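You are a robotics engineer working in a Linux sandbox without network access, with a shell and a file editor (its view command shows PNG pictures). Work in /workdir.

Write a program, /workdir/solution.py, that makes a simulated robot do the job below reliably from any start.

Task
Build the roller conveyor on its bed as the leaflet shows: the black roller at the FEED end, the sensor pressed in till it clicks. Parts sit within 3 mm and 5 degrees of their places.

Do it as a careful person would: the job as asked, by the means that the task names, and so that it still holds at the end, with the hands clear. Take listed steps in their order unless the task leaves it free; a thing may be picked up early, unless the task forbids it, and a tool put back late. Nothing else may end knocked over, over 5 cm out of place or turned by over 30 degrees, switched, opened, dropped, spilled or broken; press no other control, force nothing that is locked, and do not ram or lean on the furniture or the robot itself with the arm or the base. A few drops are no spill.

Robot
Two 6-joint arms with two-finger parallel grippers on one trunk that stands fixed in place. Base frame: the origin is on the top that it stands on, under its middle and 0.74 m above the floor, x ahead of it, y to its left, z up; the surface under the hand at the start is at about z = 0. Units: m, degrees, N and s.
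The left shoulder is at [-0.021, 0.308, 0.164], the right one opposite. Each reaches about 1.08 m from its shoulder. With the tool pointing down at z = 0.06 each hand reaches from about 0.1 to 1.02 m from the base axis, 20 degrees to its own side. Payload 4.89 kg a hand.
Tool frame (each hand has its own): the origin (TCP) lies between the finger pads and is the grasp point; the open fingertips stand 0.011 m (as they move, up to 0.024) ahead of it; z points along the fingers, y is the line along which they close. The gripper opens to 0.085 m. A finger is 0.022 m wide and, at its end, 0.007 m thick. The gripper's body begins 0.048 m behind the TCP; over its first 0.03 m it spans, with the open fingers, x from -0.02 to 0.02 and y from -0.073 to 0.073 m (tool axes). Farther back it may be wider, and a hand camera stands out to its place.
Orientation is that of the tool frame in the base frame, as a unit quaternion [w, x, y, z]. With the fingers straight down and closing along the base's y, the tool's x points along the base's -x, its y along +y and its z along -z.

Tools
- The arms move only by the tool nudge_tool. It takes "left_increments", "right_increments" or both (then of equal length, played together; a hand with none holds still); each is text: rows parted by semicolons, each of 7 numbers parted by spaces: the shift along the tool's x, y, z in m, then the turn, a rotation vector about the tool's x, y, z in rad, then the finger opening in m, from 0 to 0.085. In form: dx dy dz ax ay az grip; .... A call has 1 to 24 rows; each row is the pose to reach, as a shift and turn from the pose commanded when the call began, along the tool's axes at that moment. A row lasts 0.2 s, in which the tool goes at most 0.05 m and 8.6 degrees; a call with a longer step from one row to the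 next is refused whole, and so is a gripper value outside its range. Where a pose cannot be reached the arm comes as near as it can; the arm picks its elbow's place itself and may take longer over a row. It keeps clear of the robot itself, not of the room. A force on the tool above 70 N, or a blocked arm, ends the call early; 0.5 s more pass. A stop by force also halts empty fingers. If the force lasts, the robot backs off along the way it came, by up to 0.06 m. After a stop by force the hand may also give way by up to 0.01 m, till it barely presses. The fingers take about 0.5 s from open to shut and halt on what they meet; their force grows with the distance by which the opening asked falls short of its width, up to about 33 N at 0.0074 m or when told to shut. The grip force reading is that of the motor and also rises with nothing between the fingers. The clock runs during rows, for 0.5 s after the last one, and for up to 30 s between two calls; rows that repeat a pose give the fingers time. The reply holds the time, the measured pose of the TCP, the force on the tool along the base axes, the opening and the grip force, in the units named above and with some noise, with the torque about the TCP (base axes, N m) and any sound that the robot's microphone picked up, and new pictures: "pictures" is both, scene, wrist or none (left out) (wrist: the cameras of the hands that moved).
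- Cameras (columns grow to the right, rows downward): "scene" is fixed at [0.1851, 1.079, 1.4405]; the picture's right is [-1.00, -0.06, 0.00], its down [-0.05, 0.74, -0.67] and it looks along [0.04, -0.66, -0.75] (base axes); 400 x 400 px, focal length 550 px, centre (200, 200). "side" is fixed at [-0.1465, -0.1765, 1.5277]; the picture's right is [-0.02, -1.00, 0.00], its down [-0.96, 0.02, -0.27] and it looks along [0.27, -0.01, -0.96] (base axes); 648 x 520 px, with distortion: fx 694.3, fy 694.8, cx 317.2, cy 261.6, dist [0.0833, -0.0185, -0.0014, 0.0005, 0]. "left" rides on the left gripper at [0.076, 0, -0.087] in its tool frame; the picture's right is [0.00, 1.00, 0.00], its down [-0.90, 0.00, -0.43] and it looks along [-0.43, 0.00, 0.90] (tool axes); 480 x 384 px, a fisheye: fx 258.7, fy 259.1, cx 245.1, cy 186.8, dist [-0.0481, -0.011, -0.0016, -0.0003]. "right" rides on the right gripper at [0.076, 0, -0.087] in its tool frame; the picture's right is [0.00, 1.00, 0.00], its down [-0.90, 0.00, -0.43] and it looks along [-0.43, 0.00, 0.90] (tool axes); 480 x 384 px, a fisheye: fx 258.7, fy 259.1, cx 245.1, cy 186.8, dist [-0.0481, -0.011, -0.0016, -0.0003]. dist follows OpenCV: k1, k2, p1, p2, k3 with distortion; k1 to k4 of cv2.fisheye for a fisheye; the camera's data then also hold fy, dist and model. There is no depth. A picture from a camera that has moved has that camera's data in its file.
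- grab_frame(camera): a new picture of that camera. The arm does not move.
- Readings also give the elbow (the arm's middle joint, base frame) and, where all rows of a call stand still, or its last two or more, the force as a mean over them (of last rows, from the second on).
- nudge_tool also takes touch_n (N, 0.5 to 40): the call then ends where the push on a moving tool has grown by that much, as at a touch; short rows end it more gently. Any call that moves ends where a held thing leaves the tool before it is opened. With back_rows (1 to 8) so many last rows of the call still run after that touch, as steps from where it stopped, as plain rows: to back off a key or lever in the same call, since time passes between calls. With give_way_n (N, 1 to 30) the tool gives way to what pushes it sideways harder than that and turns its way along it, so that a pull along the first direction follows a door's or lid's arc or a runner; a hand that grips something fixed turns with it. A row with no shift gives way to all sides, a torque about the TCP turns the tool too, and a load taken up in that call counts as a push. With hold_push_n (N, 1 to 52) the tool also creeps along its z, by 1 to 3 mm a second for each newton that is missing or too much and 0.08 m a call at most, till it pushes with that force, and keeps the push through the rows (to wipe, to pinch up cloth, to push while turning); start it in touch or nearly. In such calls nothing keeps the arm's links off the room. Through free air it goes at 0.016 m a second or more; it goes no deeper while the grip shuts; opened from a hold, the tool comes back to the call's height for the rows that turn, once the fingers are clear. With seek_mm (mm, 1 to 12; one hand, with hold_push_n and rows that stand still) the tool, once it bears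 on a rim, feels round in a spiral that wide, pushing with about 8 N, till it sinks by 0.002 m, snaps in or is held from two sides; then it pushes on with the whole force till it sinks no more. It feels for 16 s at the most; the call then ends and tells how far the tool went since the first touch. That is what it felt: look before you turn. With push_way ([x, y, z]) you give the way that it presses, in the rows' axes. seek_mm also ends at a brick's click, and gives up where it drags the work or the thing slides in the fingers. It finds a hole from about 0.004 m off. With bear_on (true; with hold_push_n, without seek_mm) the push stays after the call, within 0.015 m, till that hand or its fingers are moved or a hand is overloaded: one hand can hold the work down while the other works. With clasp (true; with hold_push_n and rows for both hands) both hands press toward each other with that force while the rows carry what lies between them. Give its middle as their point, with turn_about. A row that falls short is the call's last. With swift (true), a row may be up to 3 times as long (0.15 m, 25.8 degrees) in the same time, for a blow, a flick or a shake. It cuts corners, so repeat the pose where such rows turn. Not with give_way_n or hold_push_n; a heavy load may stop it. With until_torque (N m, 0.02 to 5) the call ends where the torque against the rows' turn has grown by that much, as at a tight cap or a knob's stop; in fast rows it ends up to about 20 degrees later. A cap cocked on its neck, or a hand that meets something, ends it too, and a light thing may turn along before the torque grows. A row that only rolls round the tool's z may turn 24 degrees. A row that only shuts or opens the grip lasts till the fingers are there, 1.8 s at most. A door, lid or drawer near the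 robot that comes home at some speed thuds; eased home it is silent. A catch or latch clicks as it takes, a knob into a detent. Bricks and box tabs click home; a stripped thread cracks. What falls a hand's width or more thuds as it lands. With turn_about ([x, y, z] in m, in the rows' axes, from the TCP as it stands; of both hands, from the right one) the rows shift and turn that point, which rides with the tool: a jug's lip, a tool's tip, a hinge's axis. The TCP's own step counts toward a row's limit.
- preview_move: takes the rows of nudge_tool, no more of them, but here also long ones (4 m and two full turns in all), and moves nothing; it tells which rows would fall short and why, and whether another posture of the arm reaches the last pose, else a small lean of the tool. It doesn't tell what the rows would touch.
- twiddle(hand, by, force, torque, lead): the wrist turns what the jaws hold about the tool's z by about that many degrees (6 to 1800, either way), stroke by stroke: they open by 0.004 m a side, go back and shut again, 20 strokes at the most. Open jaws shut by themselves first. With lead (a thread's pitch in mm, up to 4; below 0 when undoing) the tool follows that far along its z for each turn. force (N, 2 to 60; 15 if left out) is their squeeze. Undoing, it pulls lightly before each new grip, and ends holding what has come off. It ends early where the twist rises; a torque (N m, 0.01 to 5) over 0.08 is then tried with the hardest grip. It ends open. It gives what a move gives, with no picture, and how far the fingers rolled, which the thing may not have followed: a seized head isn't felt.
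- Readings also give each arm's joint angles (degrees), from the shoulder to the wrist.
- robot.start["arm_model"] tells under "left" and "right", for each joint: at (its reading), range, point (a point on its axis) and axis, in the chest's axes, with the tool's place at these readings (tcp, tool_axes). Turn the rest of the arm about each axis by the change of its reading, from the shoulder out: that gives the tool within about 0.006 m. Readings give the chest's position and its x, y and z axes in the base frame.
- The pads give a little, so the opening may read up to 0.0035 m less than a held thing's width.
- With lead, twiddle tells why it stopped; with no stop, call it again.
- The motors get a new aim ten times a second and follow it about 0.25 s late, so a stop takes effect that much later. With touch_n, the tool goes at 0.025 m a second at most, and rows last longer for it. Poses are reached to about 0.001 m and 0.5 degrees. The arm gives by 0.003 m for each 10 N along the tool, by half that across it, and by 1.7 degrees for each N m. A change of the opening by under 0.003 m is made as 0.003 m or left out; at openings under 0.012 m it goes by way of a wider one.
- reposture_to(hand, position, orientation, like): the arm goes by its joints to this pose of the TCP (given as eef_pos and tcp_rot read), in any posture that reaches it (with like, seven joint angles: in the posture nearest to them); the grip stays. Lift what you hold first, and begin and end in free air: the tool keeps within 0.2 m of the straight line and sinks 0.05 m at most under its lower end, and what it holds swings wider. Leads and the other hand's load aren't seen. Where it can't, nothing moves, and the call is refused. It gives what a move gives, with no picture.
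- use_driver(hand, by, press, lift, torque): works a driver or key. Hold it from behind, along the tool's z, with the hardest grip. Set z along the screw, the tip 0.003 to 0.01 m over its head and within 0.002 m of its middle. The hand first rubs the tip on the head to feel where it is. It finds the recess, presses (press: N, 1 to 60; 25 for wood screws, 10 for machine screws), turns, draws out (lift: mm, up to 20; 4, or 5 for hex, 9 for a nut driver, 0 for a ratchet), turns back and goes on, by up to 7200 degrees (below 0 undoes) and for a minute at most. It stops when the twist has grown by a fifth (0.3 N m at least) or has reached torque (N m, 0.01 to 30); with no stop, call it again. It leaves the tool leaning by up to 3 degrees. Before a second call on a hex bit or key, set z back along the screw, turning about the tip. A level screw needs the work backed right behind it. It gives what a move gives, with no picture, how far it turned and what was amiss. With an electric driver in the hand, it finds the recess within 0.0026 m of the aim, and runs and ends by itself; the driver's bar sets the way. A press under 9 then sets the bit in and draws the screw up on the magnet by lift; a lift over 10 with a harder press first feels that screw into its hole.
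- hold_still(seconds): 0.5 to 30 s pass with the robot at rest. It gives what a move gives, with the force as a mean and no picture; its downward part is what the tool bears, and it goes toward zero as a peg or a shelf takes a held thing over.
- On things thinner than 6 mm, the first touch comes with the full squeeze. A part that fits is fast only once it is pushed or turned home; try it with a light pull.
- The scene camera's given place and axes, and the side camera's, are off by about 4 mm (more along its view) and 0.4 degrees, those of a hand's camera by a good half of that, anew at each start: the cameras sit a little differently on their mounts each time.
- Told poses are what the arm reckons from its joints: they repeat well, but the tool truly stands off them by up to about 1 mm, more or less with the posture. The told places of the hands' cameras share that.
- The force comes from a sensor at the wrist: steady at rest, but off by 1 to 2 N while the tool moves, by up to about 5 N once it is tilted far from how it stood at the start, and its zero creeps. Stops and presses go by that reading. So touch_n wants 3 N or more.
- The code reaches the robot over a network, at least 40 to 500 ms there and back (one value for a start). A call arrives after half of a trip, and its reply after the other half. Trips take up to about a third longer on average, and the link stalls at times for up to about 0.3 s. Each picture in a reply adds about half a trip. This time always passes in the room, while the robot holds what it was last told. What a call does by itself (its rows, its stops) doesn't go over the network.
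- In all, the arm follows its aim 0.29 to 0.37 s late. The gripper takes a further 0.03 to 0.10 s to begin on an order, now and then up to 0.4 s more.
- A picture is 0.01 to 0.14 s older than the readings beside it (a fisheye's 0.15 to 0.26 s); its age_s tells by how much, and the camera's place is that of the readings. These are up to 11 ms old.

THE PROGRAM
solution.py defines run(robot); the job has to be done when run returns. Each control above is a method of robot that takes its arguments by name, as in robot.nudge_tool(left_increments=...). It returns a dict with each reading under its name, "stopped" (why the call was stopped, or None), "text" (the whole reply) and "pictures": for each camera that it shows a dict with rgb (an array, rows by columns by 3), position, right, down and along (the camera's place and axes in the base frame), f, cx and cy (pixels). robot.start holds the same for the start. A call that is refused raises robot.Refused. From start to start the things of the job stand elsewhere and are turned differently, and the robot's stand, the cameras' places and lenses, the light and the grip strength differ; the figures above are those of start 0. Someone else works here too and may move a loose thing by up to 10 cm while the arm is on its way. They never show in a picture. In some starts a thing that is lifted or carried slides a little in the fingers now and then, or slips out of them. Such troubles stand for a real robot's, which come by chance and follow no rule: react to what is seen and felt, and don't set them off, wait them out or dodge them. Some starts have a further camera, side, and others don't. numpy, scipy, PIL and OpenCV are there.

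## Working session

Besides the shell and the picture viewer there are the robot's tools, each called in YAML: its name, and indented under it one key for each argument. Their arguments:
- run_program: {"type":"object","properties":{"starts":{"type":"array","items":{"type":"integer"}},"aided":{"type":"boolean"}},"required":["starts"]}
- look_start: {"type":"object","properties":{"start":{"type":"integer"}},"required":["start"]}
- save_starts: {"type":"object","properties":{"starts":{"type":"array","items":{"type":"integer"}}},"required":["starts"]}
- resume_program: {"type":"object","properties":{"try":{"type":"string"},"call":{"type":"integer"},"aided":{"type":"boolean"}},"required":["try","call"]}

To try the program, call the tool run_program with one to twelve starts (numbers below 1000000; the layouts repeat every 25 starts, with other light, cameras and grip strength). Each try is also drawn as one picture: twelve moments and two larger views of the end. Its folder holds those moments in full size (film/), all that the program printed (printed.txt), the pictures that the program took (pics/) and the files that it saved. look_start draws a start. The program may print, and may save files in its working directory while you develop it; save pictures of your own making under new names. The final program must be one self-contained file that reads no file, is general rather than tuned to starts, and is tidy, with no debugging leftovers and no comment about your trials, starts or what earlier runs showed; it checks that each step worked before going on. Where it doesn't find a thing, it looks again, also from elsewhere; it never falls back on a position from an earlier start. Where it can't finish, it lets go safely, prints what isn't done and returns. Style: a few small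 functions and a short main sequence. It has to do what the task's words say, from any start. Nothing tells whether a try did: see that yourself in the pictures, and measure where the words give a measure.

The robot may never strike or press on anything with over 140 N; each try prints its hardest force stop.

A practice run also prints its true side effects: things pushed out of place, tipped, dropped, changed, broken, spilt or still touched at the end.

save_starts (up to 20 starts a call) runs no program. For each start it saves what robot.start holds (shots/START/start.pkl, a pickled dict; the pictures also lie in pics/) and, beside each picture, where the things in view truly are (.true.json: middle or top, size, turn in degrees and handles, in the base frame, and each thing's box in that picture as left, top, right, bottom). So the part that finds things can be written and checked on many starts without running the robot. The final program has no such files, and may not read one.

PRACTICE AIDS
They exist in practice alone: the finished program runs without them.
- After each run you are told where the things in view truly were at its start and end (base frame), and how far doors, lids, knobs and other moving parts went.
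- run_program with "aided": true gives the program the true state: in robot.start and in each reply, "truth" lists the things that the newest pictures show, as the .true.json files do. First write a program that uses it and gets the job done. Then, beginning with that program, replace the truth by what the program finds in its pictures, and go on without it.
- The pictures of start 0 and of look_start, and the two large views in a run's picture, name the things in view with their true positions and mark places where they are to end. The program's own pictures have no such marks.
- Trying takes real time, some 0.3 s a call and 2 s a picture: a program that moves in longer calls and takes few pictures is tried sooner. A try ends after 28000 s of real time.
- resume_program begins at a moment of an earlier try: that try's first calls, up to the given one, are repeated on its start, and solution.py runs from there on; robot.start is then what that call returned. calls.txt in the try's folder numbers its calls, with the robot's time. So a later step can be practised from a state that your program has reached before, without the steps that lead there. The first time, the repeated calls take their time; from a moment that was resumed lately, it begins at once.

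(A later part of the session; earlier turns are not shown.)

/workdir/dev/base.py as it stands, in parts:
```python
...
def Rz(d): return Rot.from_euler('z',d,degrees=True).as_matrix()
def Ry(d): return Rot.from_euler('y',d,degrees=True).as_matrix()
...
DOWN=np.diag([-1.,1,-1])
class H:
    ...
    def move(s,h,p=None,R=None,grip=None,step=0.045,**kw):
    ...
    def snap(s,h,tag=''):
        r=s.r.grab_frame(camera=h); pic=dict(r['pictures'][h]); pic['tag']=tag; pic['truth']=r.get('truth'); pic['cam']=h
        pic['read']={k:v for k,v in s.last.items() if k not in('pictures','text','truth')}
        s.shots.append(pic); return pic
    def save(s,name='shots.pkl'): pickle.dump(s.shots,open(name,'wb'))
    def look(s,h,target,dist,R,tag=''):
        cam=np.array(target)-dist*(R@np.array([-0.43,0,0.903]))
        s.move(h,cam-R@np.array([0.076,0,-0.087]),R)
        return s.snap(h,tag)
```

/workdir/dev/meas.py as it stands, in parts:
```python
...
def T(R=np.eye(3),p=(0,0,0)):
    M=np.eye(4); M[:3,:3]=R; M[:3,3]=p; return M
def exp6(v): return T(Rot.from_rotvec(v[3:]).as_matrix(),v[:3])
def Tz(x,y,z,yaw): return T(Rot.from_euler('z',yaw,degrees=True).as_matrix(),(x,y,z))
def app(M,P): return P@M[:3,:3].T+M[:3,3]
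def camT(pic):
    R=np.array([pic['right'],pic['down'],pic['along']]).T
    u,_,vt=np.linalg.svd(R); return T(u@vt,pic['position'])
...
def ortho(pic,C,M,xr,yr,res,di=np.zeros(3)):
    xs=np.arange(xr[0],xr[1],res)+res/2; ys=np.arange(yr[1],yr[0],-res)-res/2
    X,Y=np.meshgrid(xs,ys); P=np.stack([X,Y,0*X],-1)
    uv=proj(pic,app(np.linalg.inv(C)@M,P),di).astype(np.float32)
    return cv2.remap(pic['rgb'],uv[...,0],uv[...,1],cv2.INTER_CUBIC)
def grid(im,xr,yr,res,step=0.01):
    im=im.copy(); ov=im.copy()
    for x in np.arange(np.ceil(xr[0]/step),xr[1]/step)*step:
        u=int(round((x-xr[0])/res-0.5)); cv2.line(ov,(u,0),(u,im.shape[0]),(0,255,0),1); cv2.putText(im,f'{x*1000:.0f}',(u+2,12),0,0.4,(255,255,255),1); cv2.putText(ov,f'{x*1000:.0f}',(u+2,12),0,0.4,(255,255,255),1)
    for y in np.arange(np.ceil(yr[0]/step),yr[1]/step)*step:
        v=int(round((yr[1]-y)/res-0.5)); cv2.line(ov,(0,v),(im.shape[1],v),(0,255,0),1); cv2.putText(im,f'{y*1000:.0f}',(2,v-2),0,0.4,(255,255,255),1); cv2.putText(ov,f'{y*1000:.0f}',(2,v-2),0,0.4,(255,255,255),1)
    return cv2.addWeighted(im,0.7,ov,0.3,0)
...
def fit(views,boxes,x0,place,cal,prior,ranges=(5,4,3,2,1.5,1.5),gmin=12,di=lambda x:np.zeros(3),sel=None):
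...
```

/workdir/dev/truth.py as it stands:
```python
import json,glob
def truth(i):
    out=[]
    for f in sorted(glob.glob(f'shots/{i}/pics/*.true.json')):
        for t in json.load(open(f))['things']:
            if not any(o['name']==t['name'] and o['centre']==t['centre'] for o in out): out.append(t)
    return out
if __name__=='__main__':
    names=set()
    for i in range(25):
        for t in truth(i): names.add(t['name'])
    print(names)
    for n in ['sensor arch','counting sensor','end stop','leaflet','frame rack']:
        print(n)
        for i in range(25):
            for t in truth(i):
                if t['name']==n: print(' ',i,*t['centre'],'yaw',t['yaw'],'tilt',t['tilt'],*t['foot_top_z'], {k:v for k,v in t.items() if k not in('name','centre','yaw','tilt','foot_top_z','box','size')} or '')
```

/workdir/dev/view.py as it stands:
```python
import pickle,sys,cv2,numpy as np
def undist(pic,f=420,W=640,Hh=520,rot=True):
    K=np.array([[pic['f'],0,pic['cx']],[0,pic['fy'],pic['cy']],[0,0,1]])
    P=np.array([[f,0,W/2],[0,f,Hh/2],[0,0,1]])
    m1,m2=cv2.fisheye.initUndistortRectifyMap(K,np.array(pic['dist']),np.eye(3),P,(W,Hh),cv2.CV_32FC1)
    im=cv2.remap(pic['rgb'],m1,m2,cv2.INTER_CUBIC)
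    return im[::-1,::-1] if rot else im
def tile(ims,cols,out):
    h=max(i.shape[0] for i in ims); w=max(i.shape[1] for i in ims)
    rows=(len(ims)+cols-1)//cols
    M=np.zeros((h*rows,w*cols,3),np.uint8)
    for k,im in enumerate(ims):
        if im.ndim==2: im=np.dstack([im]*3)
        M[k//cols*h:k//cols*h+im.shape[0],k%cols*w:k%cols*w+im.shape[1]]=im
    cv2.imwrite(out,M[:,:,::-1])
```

View /workdir/dev/v.png

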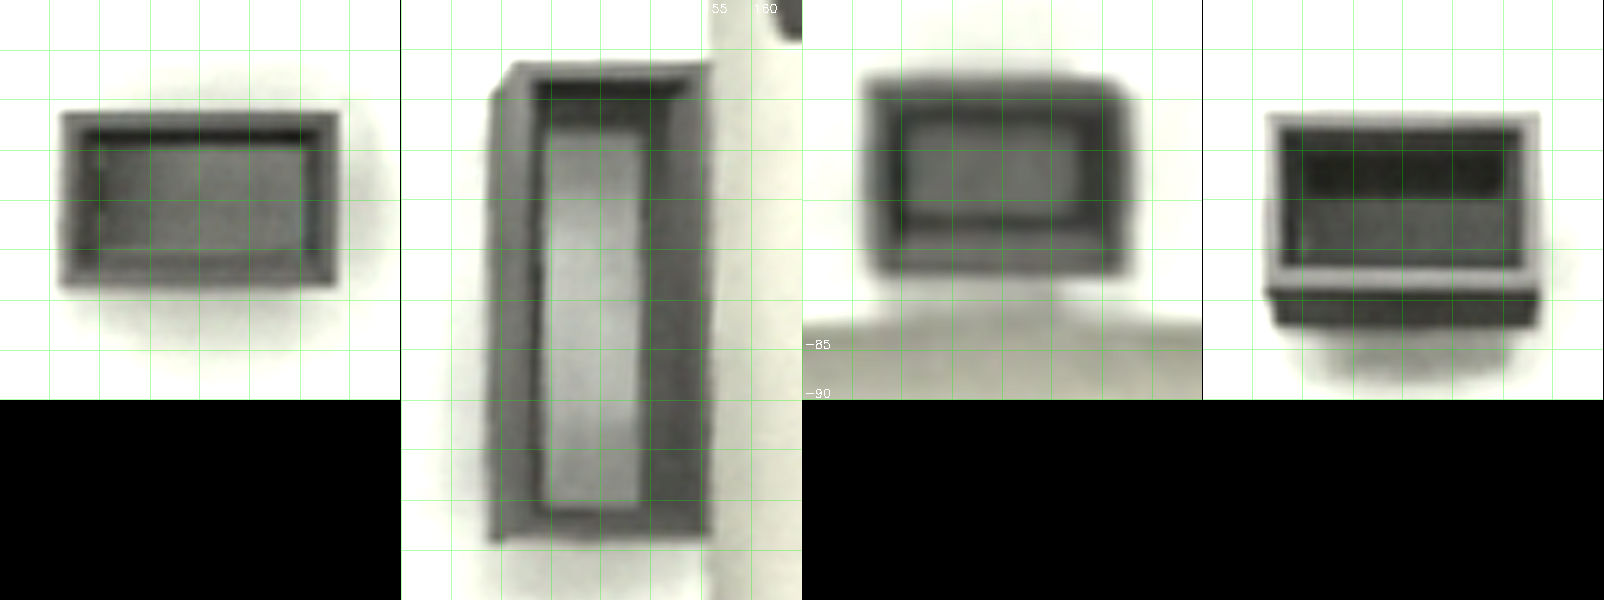

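View /workdir/dev/v2.png

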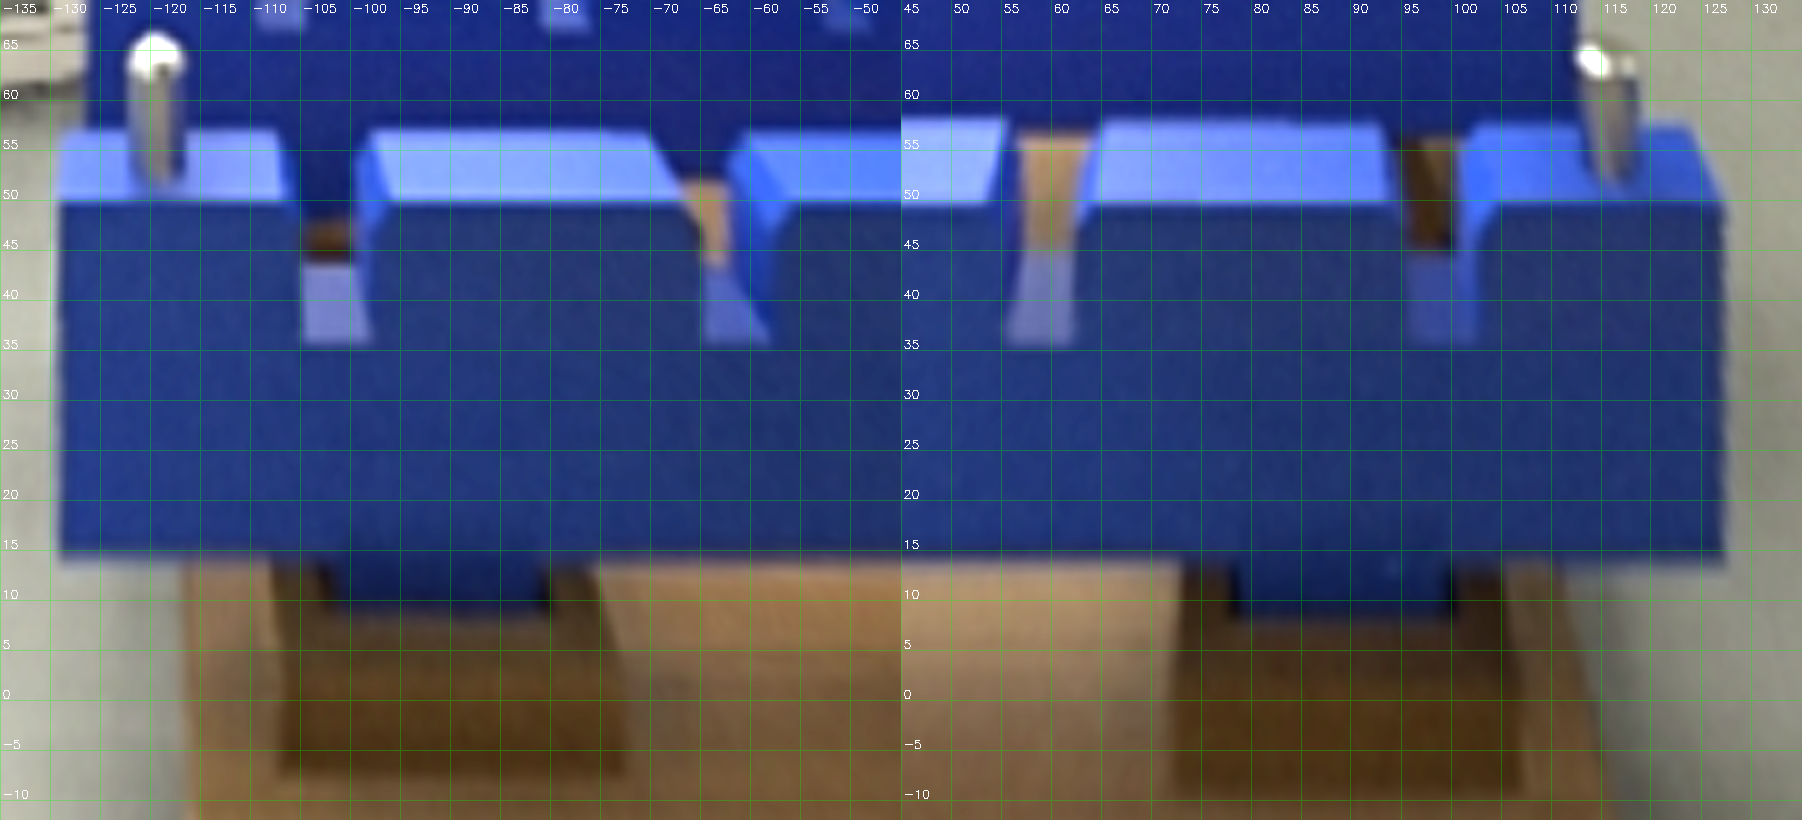

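```bash
cd /workdir; cat > dev/m3.py <<'E'
import sys; sys.path.insert(0,'/workdir/dev')
from meas import *; from view import tile
np.set_printoptions(precision=2,suppress=True,linewidth=160)
S=pickle.load(open('/workdir/runs/004_start13/shots.pkl','rb'))
def boxes(x):
    z0,z1,ly,la,lb,pw=x[:6]/1000
    return [((0,0,(z0+z1)/2),(.016,.073,(z1-z0)/2)),((0,0,(z1+.116)/2-1e-4),(.016,pw,(.116-z1)/2+1e-4)),((0,ly,z0/2),(la,lb,z0/2+1e-4)),((0,-ly,z0/2),(la,lb,z0/2+1e-4))]
x0=[100,108,68,9,5,16]+[0]*12
x=fit(S[23:26],boxes,x0,lambda x,k:Tz(.563,.278,0,15)@exp6(x[6:12]/1000),lambda x:exp6(x[12:18]/1000),lambda x:np.r_[x[6:12]*[1,1,10,3,3,.1],x[12:18]/5],ranges=(8,6,4,3,2,1.5,1.5))
print(x[:6],x[6:12],x[12:])
cal=exp6(x[12:]/1000); calR=exp6(np.array([3.7,-2.29,-1.86,-3.53,2.97,-1.8])/1000)
A=Tz(.563,.278,0,15)@exp6(x[6:12]/1000)
def o(i,M,xr,yr,res,step=0.005,gain=1): return grid(np.clip(ortho(S[i],camT(S[i])@(cal if i>=20 else calR),M,xr,yr,res)*float(gain),0,255).astype(np.uint8),xr,yr,res,step)
YZ=T(np.array([[0,0,1.],[1,0,0],[0,1,0]]))
ims=[o(23,A@T(p=(0,0,.116)),(-.025,.025),(-.025,.025),.0001),
 o(21,Tz(.418,.49,.012,56+90),(-.005,.05),(-.02,.02),.0001),
 o(18,Tz(.293,-.386,.016,81),(.1,.135),(-.015,.015),.0001),
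 o(24,A@T(p=(-.009,0,0))@YZ,(.03,.09),(-.01,.125),.00025,.01),
 o(26,Tz(.444,.179,.024,0),(-.03,.03),(-.025,.025),.0001),
 o(22,Tz(.418,.49,.012,56+90),(-.05,.05),(-.02,.02),.0002)]
tile(ims,3,'dev/v.png')
E
python3 dev/m3.py
```

```text
med [(188, 0.31), (330, 0.13), (134, 0.17)]
[100.69 107.73  68.43   9.     4.97  16.05] [ 0.55  0.45 -0.15  0.02 -0.01 -2.46] [-0.35  1.79 -4.12  2.5   1.26  0.41]
```

View /workdir/dev/v.png

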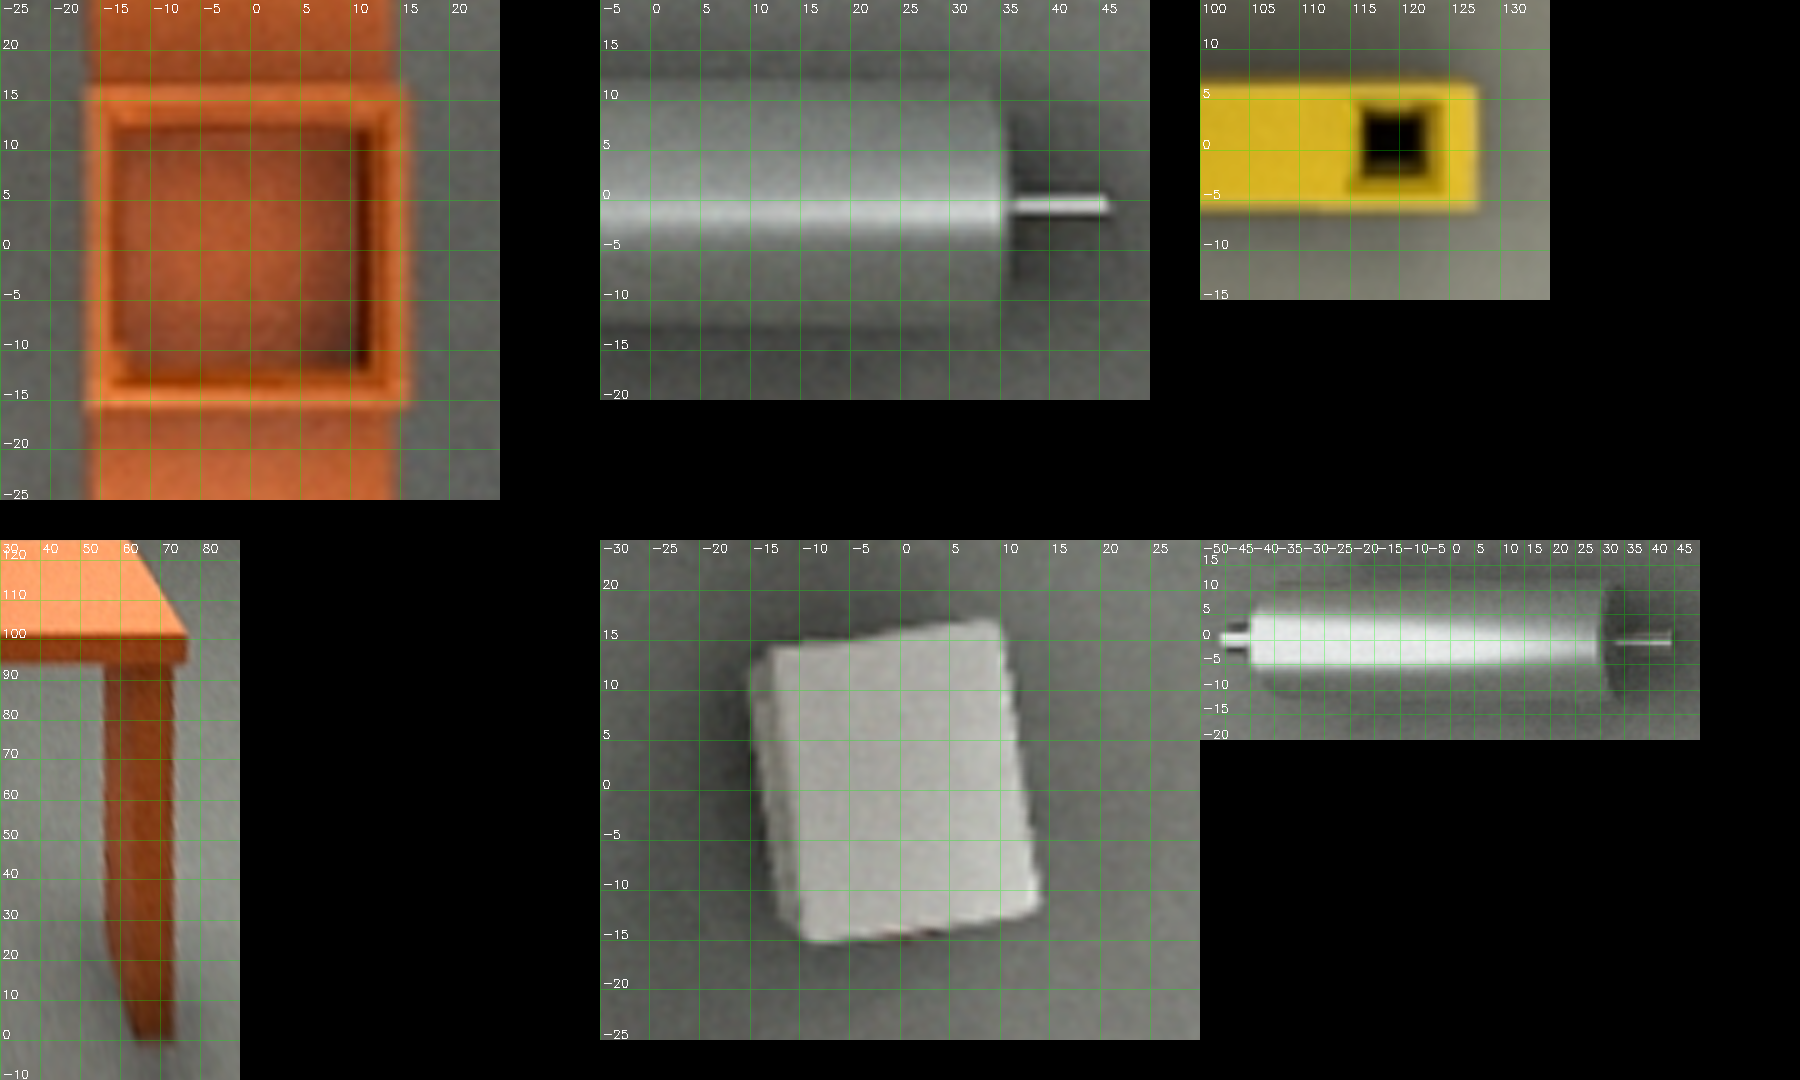

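```bash
cd /workdir; cat > solution.py <<'E'
import sys; sys.path.insert(0,'/workdir/dev')
from base import *
import time
def run(robot):
    h=H(robot)
    h.move('right',[0.40,-0.05,0.25])
    h.move('left',[0.40,0.35,0.35])
    R=Rz(-90)@Ry(-65)@DOWN
    for yaw,g in [(0,0.085),(0,0.03),(0,0.01),(-90,0.01),(-90,0.085),(90,0.03)]:
        h.move('right',[0.40,-0.05,0.25],Rz(yaw)@DOWN,grip=g)
        h.last=robot.hold_still(seconds=1)
        h.look('left',[0.40,-0.05,0.32],0.3,R,f'{yaw} {g}')
        h.snap('right',f'own {g}')
    h.move('left',[0.40,0.35,0.35],DOWN)
    h.move('right',[0.25,-0.05,0.1],DOWN,grip=0.01)
    def show(t):
        r=h.last; print(t,r['time_s'],r['right_eef_pos'],r['right_tcp_rot'],r['right_ft_force'],r['right_wrist_torque'],r['right_grip_width'],r['right_finger_force'],r['stopped'])
    show('a')
    for i in range(3):
        h.last=robot.hold_still(seconds=0.5); show('hold')
    for i in range(2):
        h.last=robot.nudge_tool(right_increments='0 0 0.02 0 0 0 0.01'); show('down20')
        h.last=robot.grab_frame(camera='right'); print(list(h.last.keys()))
        h.last=robot.hold_still(seconds=0.5); show('hold')
    h.last=robot.nudge_tool(right_increments='0 0 0.02 0 0 0 0.01;0 0 0.04 0 0 0 0.01',touch_n=4); show('touch'); print(h.last['text'])
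    h.last=robot.hold_still(seconds=0.5); show('hold')
    h.last=robot.nudge_tool(right_increments='0 0 0 0 0 0 0.01'); show('zero')
    h.last=robot.nudge_tool(right_increments='0 0 -0.01 0 0 0 0.01'); show('up')
    h.last=robot.nudge_tool(right_increments=';'.join(f'0 0 {0.001*k} 0 0 0 0.01' for k in range(1,16)),touch_n=4); show('touch')
    h.last=robot.nudge_tool(right_increments='0 0 -0.04 0 0 0 0.01'); show('up')
    t=time.time()
    r=robot.preview_move(right_increments='0 0 -0.1 0 0 0 0.01;0.2 -0.3 -0.1 0 0 0 0.01; 0.2 -0.3 0.05 0 0 0 0.01'); print(time.time()-t,r)
    r=robot.preview_move(right_increments='0 0 -0.1 0 0 0 0.01'); print(r)
    h.save()
E
```

```text
(no output)
```

run_program:
  starts: [13]

```text
start 13: the program ran to its end; ended at 68 s after 51 calls; force stops 0; side effects: none; picture: runs/005_start13/film.png
truly, at the start (base frame, m): side frame middle [0.413, -0.363, 0.039], turned -103.0 degrees; guide rail middle [0.293, -0.386, 0.008], turned 81.0 degrees; side frame middle [0.466, -0.375, 0.039], turned -103.0 degrees; guide rail middle [0.162, -0.249, 0.008], turned 89.0 degrees; drive roller middle [0.228, 0.255, 0.018], turned -74.0 degrees; roller middle [0.239, 0.216, 0.018], turned -74.0 degrees; roller middle [0.25, 0.178, 0.018], turned -74.0 degrees; roller middle [0.418, 0.49, 0.012], turned 56.0 degrees; roller middle [0.206, 0.332, 0.018], turned -74.0 degrees; roller middle [0.217, 0.293, 0.018], turned -74.0 degrees; sensor arch middle [0.563, 0.278, 0.058], turned 15.0 degrees; end stop middle [0.452, 0.091, 0.044], turned 30.0 degrees; counting sensor middle [0.444, 0.179, 0.012], turned -95.0 degrees; leaflet middle [0.635, -0.086, 0.133], turned -89.0 degrees; frame rack middle [0.44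, -0.369, 0.009], turned -103.0 degrees; arch stand middle [0.41, 0.315, 0.009], turned 0.0 degrees
truly, at the end (base frame, m): side frame middle [0.413, -0.363, 0.039], turned -103.0 degrees; guide rail middle [0.293, -0.386, 0.008], turned 81.0 degrees; side frame middle [0.466, -0.375, 0.039], turned -103.0 degrees; guide rail middle [0.162, -0.249, 0.008], turned 89.0 degrees; drive roller middle [0.228, 0.255, 0.018], turned -74.0 degrees; roller middle [0.239, 0.216, 0.018], turned -74.0 degrees; roller middle [0.25, 0.178, 0.018], turned -74.0 degrees; roller middle [0.418, 0.49, 0.012], turned 56.0 degrees; roller middle [0.206, 0.332, 0.018], turned -74.0 degrees; roller middle [0.217, 0.293, 0.018], turned -74.0 degrees; sensor arch middle [0.563, 0.278, 0.058], turned 15.0 degrees; end stop middle [0.452, 0.091, 0.044], turned 30.0 degrees; counting sensor middle [0.444, 0.179, 0.012], turned -95.0 degrees; conveyor bed middle [0.31, -0.05, 0.012], turned -90.0 degrees; slotted block middle [0.452, 0.091, 0.009], turned 30.0 degrees; roller cradle middle [0.223, 0.273, 0.006], turned -74.0 degrees
 [-0.3, -0.2, 0.2] [0.04, -0.05, 0.01] 0.0092 0.1 None
touch 59.3 [0.2503, -0.0495, 0.0363] [0.0, 0.0, 1.0, 0.002] [-0.1, -0.1, 1.0] [0.04, -0.05, 0.01] 0.0092 0.0 stopped in row 2 (right hand): the force on the tool changed by as much as was asked; the commanded pose now lies on the row's line, as far along as the tool got
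time_s: 59.3
left_eef_pos: [0.4001, 0.3499, 0.3505]
left_tcp_rot: [-0.003, -0.002, 1.0, 0.002]
left_ft_force: [0.2, -0.5, -0.3]
left_wrist_torque: [0.08, 0.01, -0.01]
left_grip_width: 0.0853
left_finger_force: 0.1
left_joint angles: [-10.9, -23.3, 0.0, 107.7, 84.0, 90.2, -10.7]
left_elbow: [-0.1039, 0.3811, 0.5539]
right_eef_pos: [0.2503, -0.0495, 0.0363]
right_tcp_rot: [0.0, 0.0, 1.0, 0.002]
right_ft_force: [-0.1, -0.1, 1.0]
right_wrist_torque: [0.04, -0.05, 0.01]
right_grip_width: 0.0092
right_finger_force: 0.0
right_joint angles: [43.9, 6.9, 0.0, 134.9, 141.9, 89.8, 43.9]
right_elbow: [0.0919, -0.38, 0.5861]
right joints allow a turn about the tool's z of: [130.0, -220.0]
chest position: [-0.0001, 0.0002, 0.1639]
chest axes: [[1.0, 0.0, 0.0], [0.0, 1.0, 0.0], [0.0, 0.0, 1.0]]
stopped in row 2 (right hand): the force on the tool changed by as much as was asked; the commanded pose now lies on the row's line, as far along as the tool got
hold 60.5 [0.2503, -0.0495, 0.0363] [0.0, 0.0, 1.0, 0.003] [-0.1, -0.3, 0.4] [0.04, -0.03, 0.0] 0.0092 0.0 None
zero 61.6 [0.2503, -0.0495, 0.0363] [0.0, 0.0, 1.0, 0.003] [-0.2, -0.3, 0.5] [0.06, -0.05, 0.01] 0.0092 0.0 None
up 62.6 [0.2503, -0.0496, 0.0463] [0.0, 0.0, 1.0, 0.003] [0.0, -0.3, -0.4] [0.06, -0.01, -0.02] 0.0092 0.0 None
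touch 65.8 [0.2505, -0.0492, 0.0365] [0.0, 0.0, 1.0, 0.003] [-0.3, 0.3, 0.5] [0.0, -0.06, 0.01] 0.0092 0.1 stopped in row 12 (right hand): the force on the tool changed by as much as was asked; the commanded pose now lies on the row's line, as far along as the tool got
up 66.8 [0.2502, -0.0495, 0.0761] [0.001, 0.0, 1.0, 0.003] [-0.5, -0.1, -0.6] [0.01, -0.08, -0.01] 0.0092 0.1 None
0.19303441047668457 {'stopped': None, 'text': "right hand would fall short: row 2, 3 (row 2: the arm would meet the robot's body; short by 0.111 m and 0.0 degrees; no clear posture reaches the last pose from here)", 'right hand would fall short': "row 2, 3 (row 2: the arm would meet the robot's body; short by 0.111 m and 0.0 degrees; no clear posture reaches the last pose from here)", 'pictures': {}}
{'stopped': None, 'text': 'every row is in reach', 'every row is in reach': '', 'pictures': {}}
```

```bash
cd /workdir; head -16 runs/005_start13/printed.txt | cut -c1-330; cat > dev/m4.py <<'E'
import sys; sys.path.insert(0,'/workdir/dev')
from meas import *; from view import tile
from base import quat_R
S=pickle.load(open('/workdir/runs/005_start13/shots.pkl','rb'))
def o(i,M,xr,yr,res,step=0.02,gain=1.6): return grid(np.clip(ortho(S[i],camT(S[i]),M,xr,yr,res)*float(gain),0,255).astype(np.uint8),xr,yr,res,step)
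M=T(np.array([[1,0,0],[0,0,-1],[0,1,0.]]),(0.4,-0.05,0.25))
ims=[o(i,M,(-.125,.125),(-.04,.26),.0004) for i in(0,4,10,6,8)]
ims.append(np.vstack([S[3]['rgb'][130:],S[5]['rgb'][130:],S[1]['rgb'][150:]]))
tile(ims,3,'dev/v.png')
E
python3 dev/m4.py
```

```text
a 47.9 [0.2501, -0.0491, 0.1006] [-0.001, -0.002, 1.0, 0.002] [0.1, 0.2, 0.3] [-0.01, 0.0, -0.01] 0.0092 0.0 None
hold 49.2 [0.2501, -0.0493, 0.1005] [0.0, 0.0, 1.0, 0.003] [0.1, 0.2, 0.2] [-0.01, 0.01, -0.01] 0.0092 0.2 None
hold 50.5 [0.2501, -0.0493, 0.1005] [0.0, 0.0, 1.0, 0.003] [0.2, 0.2, 0.3] [-0.02, 0.02, 0.0] 0.0092 0.0 None
hold 51.7 [0.2501, -0.0493, 0.1005] [0.0, 0.0, 1.0, 0.003] [0.2, 0.3, 0.4] [-0.02, 0.02, 0.0] 0.0092 0.0 None
down20 52.8 [0.2505, -0.0492, 0.0804] [0.0, 0.0, 1.0, 0.002] [0.0, -0.2, 0.0] [0.04, -0.01, 0.0] 0.0092 0.0 None
['stopped', 'text', 'taken', 'pictures']
hold 54.4 [0.2505, -0.0492, 0.0804] [0.0, 0.0, 1.0, 0.003] [0.0, -0.2, 0.2] [0.03, -0.01, 0.0] 0.0092 0.1 None
down20 55.5 [0.2505, -0.0496, 0.0599] [0.0, 0.0, 1.0, 0.002] [-0.1, -0.1, 0.0] [0.03, -0.03, 0.01] 0.0092 0.1 None
['stopped', 'text', 'taken', 'pictures']
hold 57.1 [0.2505, -0.0495, 0.0599] [0.0, 0.0, 1.0, 0.003] [-0.3, -0.2, 0.2] [0.04, -0.05, 0.01] 0.0092 0.1 None
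touch 59.3 [0.2503, -0.0495, 0.0363] [0.0, 0.0, 1.0, 0.002] [-0.1, -0.1, 1.0] [0.04, -0.05, 0.01] 0.0092 0.0 stopped in row 2 (right hand): the force on the tool changed by as much as was asked; the commanded pose now lies on the row's line, as far along as the tool got
time_s: 59.3
left_eef_pos: [0.4001, 0.3499, 0.3505]
left_tcp_rot: [-0.003, -0.002, 1.0, 0.002]
left_ft_force: [0.2, -0.5, -0.3]
left_wrist_torque: [0.08, 0.01, -0.01]
```

View /workdir/dev/v.png

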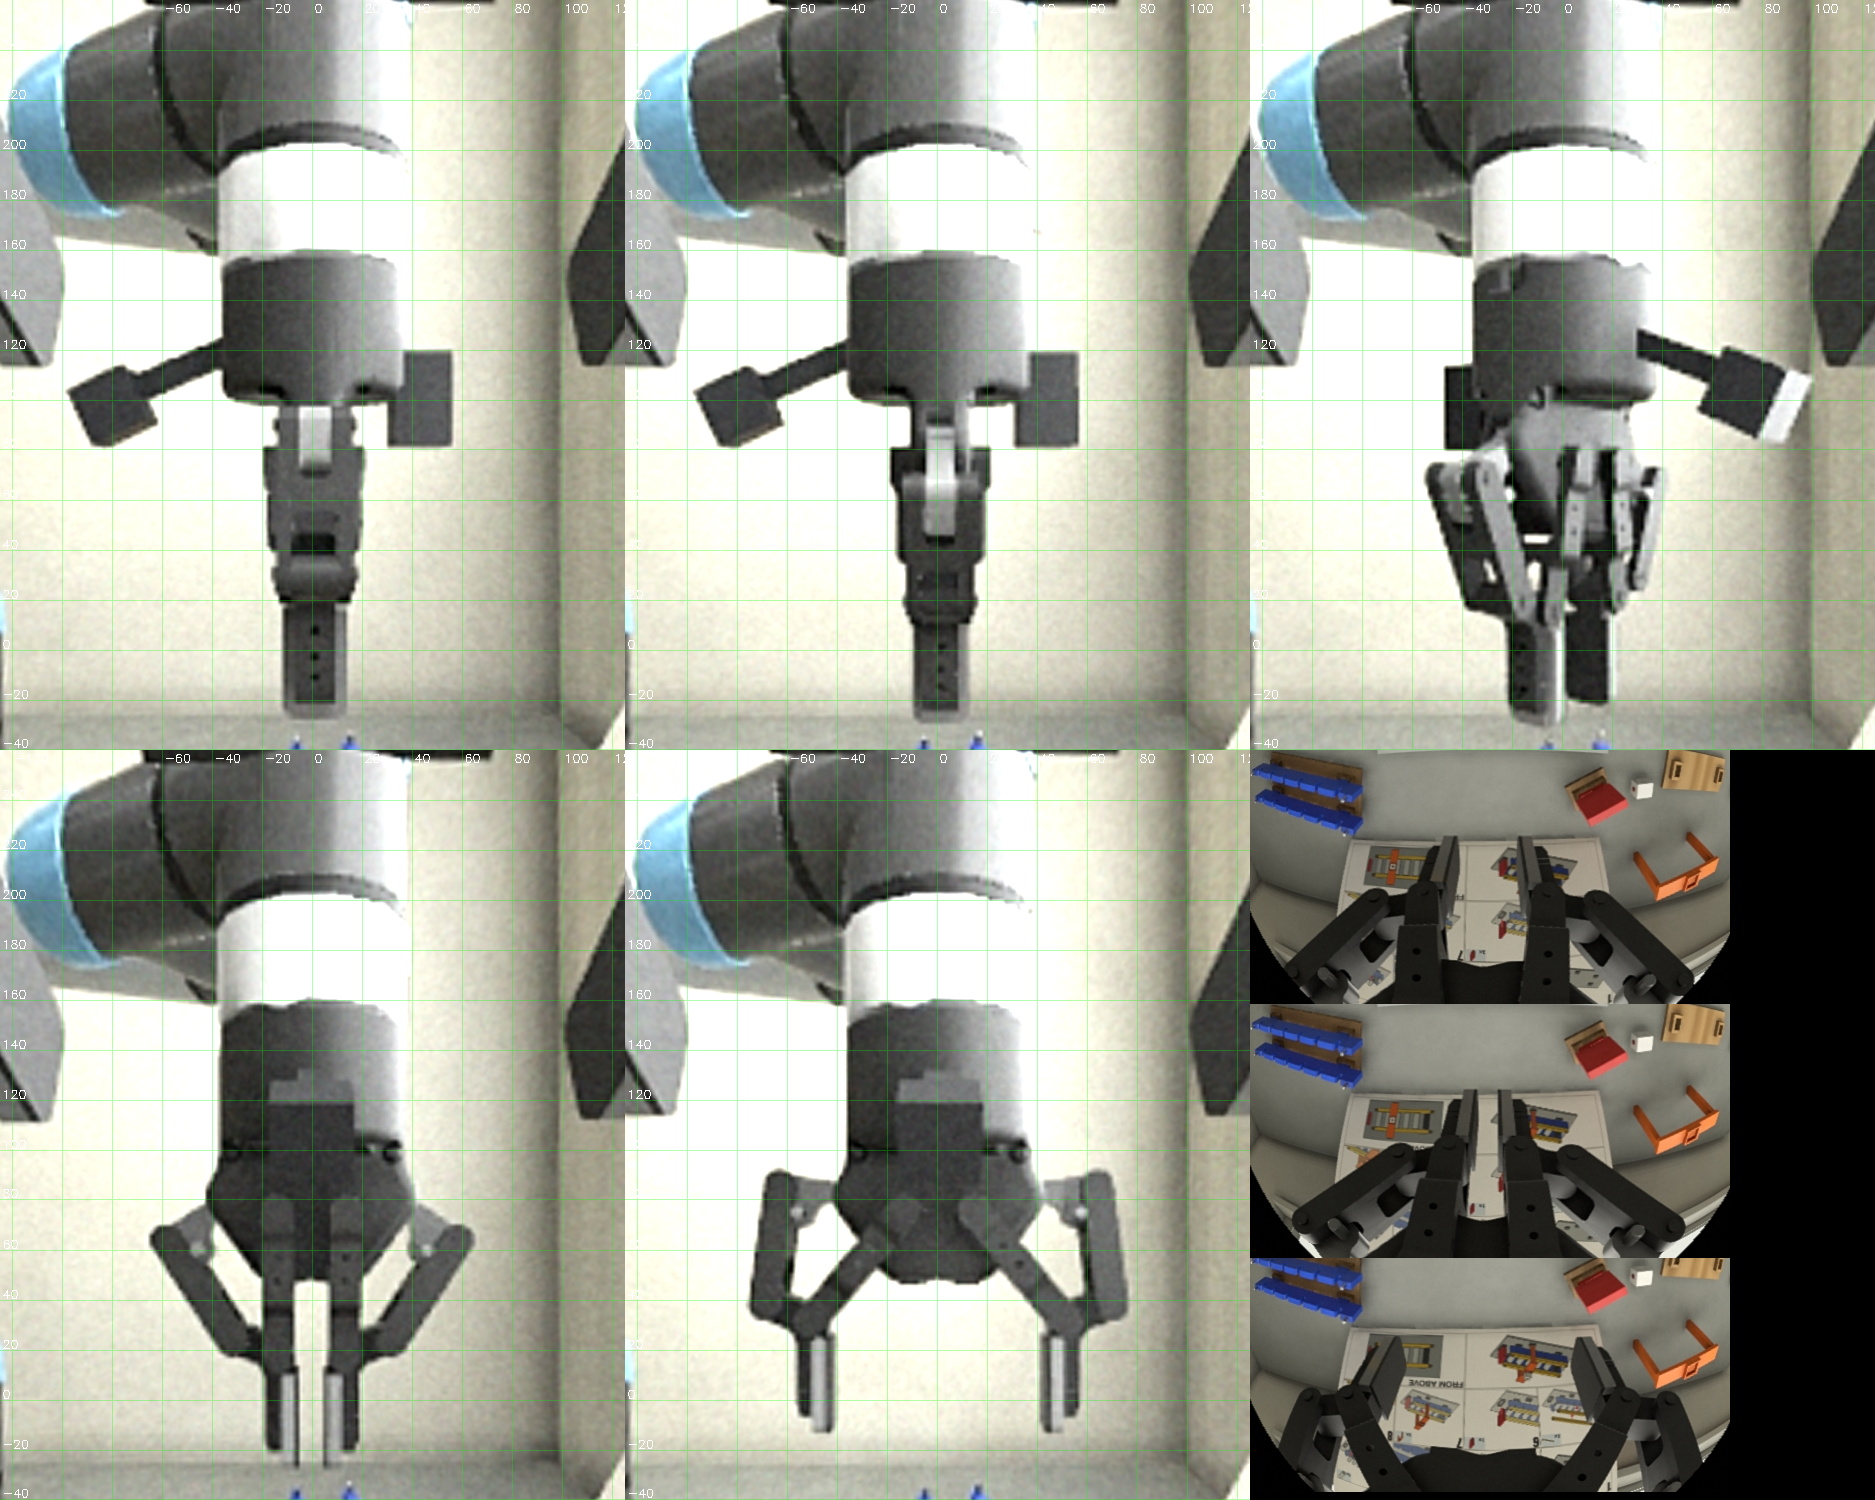

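```bash
cd /workdir
cat > dev/m5.py <<'E'
import sys; sys.path.insert(0,'/workdir/dev')
from meas import *; from view import tile
def proj2(pic,P):
    Pc=app(np.linalg.inv(camT(pic)),P); x=Pc[...,:2]/Pc[...,2:]; r2=(x**2).sum(-1,keepdims=True)
    if 'dist' in pic: k=pic['dist']; x=x*(1+k[0]*r2+k[1]*r2*r2)
    return x*pic['f']+[pic['cx'],pic['cy']]
ims=[]
for i,c in [(0,'side'),(13,'side'),(19,'side'),(21,'scene'),(11,'side'),(14,'scene')]:
    pic=pickle.load(open(f'shots/{i}/start.pkl','rb'))['pictures'][c]
    xr=(-.3,1.1);yr=(-1.2,1.0);res=.0032
    X,Y=np.meshgrid(np.arange(*xr,res),np.arange(yr[1],yr[0],-res))
    uv=proj2(pic,np.stack([X,Y,0*X],-1)).astype(np.float32)
    ims.append(grid(cv2.remap(pic['rgb'],uv[...,0],uv[...,1],cv2.INTER_LINEAR),xr,yr,res,.2))
tile(ims,3,'dev/v.png')
# mast: triangulate hand-picked points
def ray(pic,u,v):
    d=camT(pic)[:3,:3]@np.array([(u-pic['cx'])/pic['f'],(v-pic['cy'])/pic['f'],1]); return np.array(pic['position']),d/np.linalg.norm(d)
for i,pts in [(8,[(455,262),(500,130),(537,10)]),(17,[(468,258),(520,130),(570,10)]),(1,[(485,275),(560,140),(630,10)])]:
    pic=pickle.load(open(f'shots/{i}/start.pkl','rb'))['pictures']['side']
    for u,v in pts:
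        o,d=ray(pic,u,v); print(i,np.round(o-d*o[1]/d[1],3))
E
python3 dev/m5.py
```

```text
8 [-0.024  0.     0.116]
8 [-0.12   0.     0.492]
8 [-0.186  0.     0.786]
17 [0.006 0.    0.119]
17 [-0.092  0.     0.492]
17 [-0.17  0.    0.78]
1 [-0.005  0.     0.124]
1 [-0.106  0.     0.471]
1 [-0.176  0.     0.722]
```

View /workdir/dev/v.png

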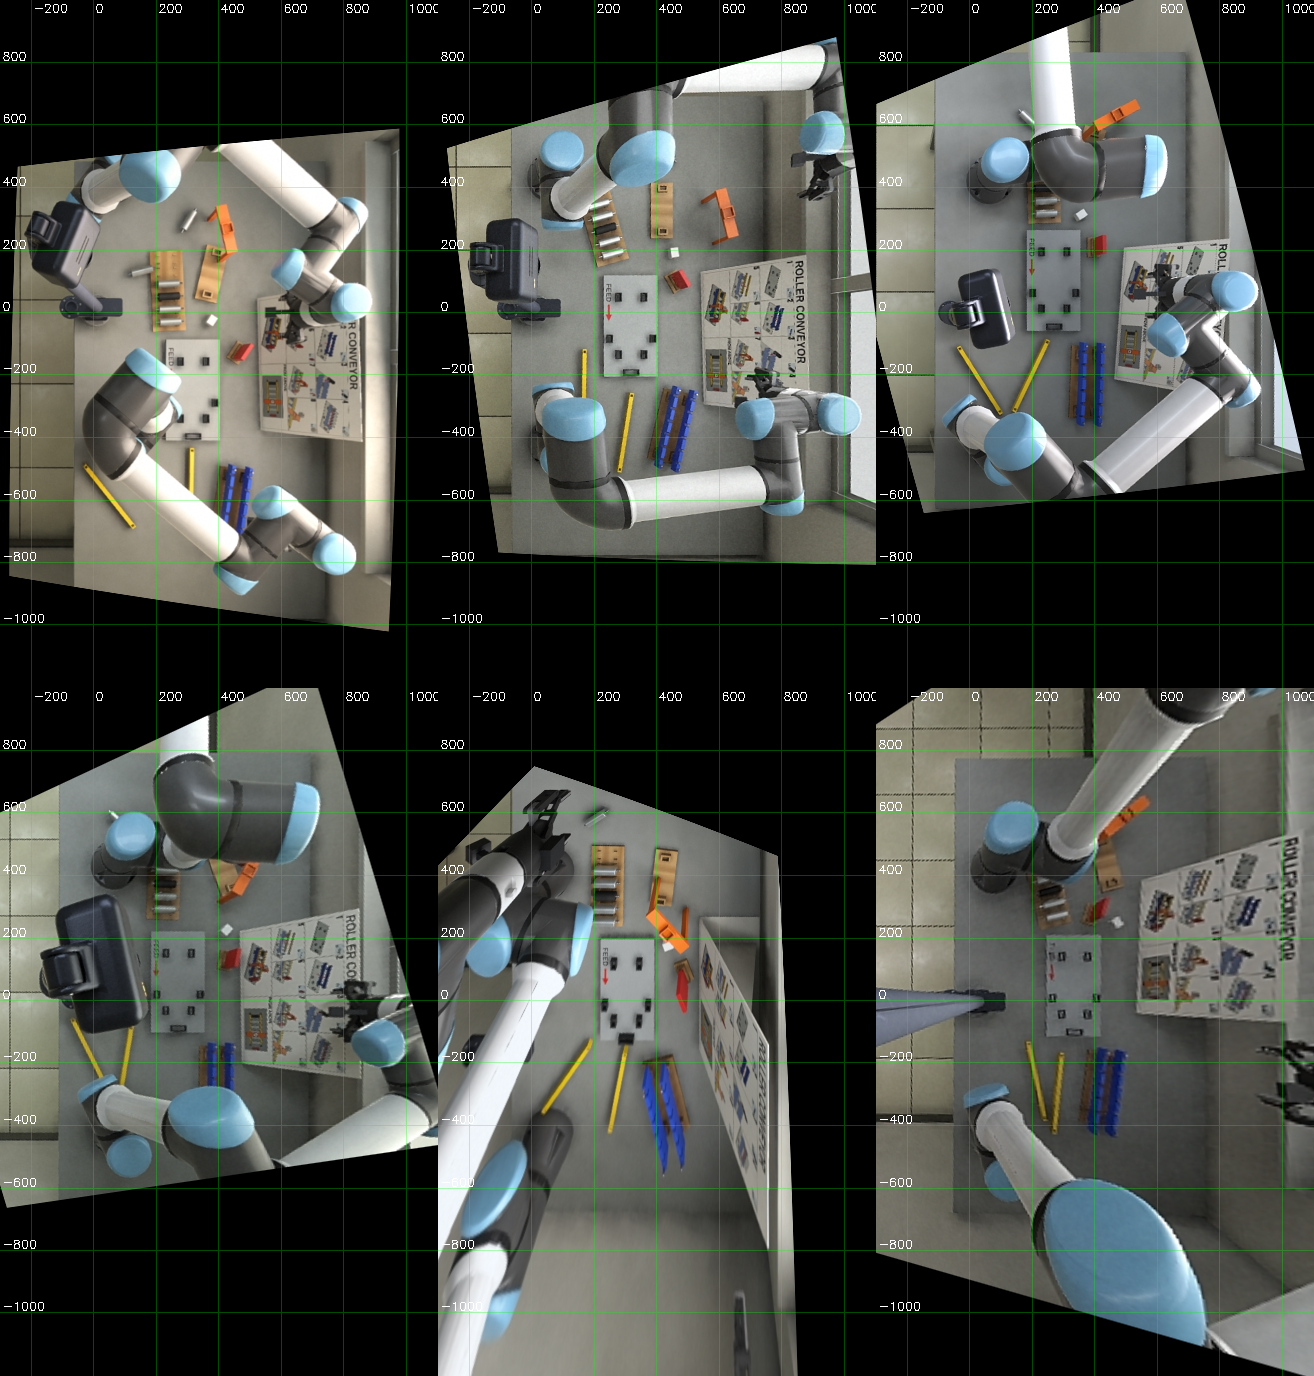

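```bash
cd /workdir; cat > dev/m6.py <<'E'
import sys; sys.path.insert(0,'/workdir/dev')
from meas import *; from view import tile
def proj2(pic,P):
    Pc=app(np.linalg.inv(camT(pic)),P); x=Pc[...,:2]/Pc[...,2:]; r2=(x**2).sum(-1,keepdims=True)
    if 'dist' in pic: k=pic['dist']; x=x*(1+k[0]*r2+k[1]*r2*r2)
    return x*pic['f']+[pic['cx'],pic['cy']]
ims=[]
def o(i,c,M,xr,yr,res,step):
    pic=pickle.load(open(f'shots/{i}/start.pkl','rb'))['pictures'][c]
    X,Y=np.meshgrid(np.arange(*xr,res),np.arange(yr[1],yr[0],-res))
    uv=proj2(pic,app(M,np.stack([X,Y,0*X],-1))).astype(np.float32)
    im=grid(cv2.remap(pic['rgb'],uv[...,0],uv[...,1],cv2.INTER_LINEAR),xr,yr,res,step); cv2.putText(im,f'{i}{c}',(100,60),0,.7,(255,0,0),2); return im
for i,c,by in [(0,'side',-.25),(14,'scene',.05),(21,'scene',.05),(5,'side',-.05)]:
    ims.append(o(i,c,T(p=(0,by,-.74)),(-.5,.1),(-.95,-.55),.0015,.05))
XZ=np.array([[1,0,0],[0,0,-1],[0,1,0.]])
for i,c,bx,y in [(8,'side',.31,.78),(17,'side',.31,.78),(1,'side',.31,.68),(7,'side',.31,.78)]:
    ims.append(o(i,c,T(XZ,(bx,y,0)),(.2,.8),(-.1,.4),.0015,.05))
tile(ims,4,'dev/v.png')
E
python3 dev/m6.py
```

```text
(no output)
```

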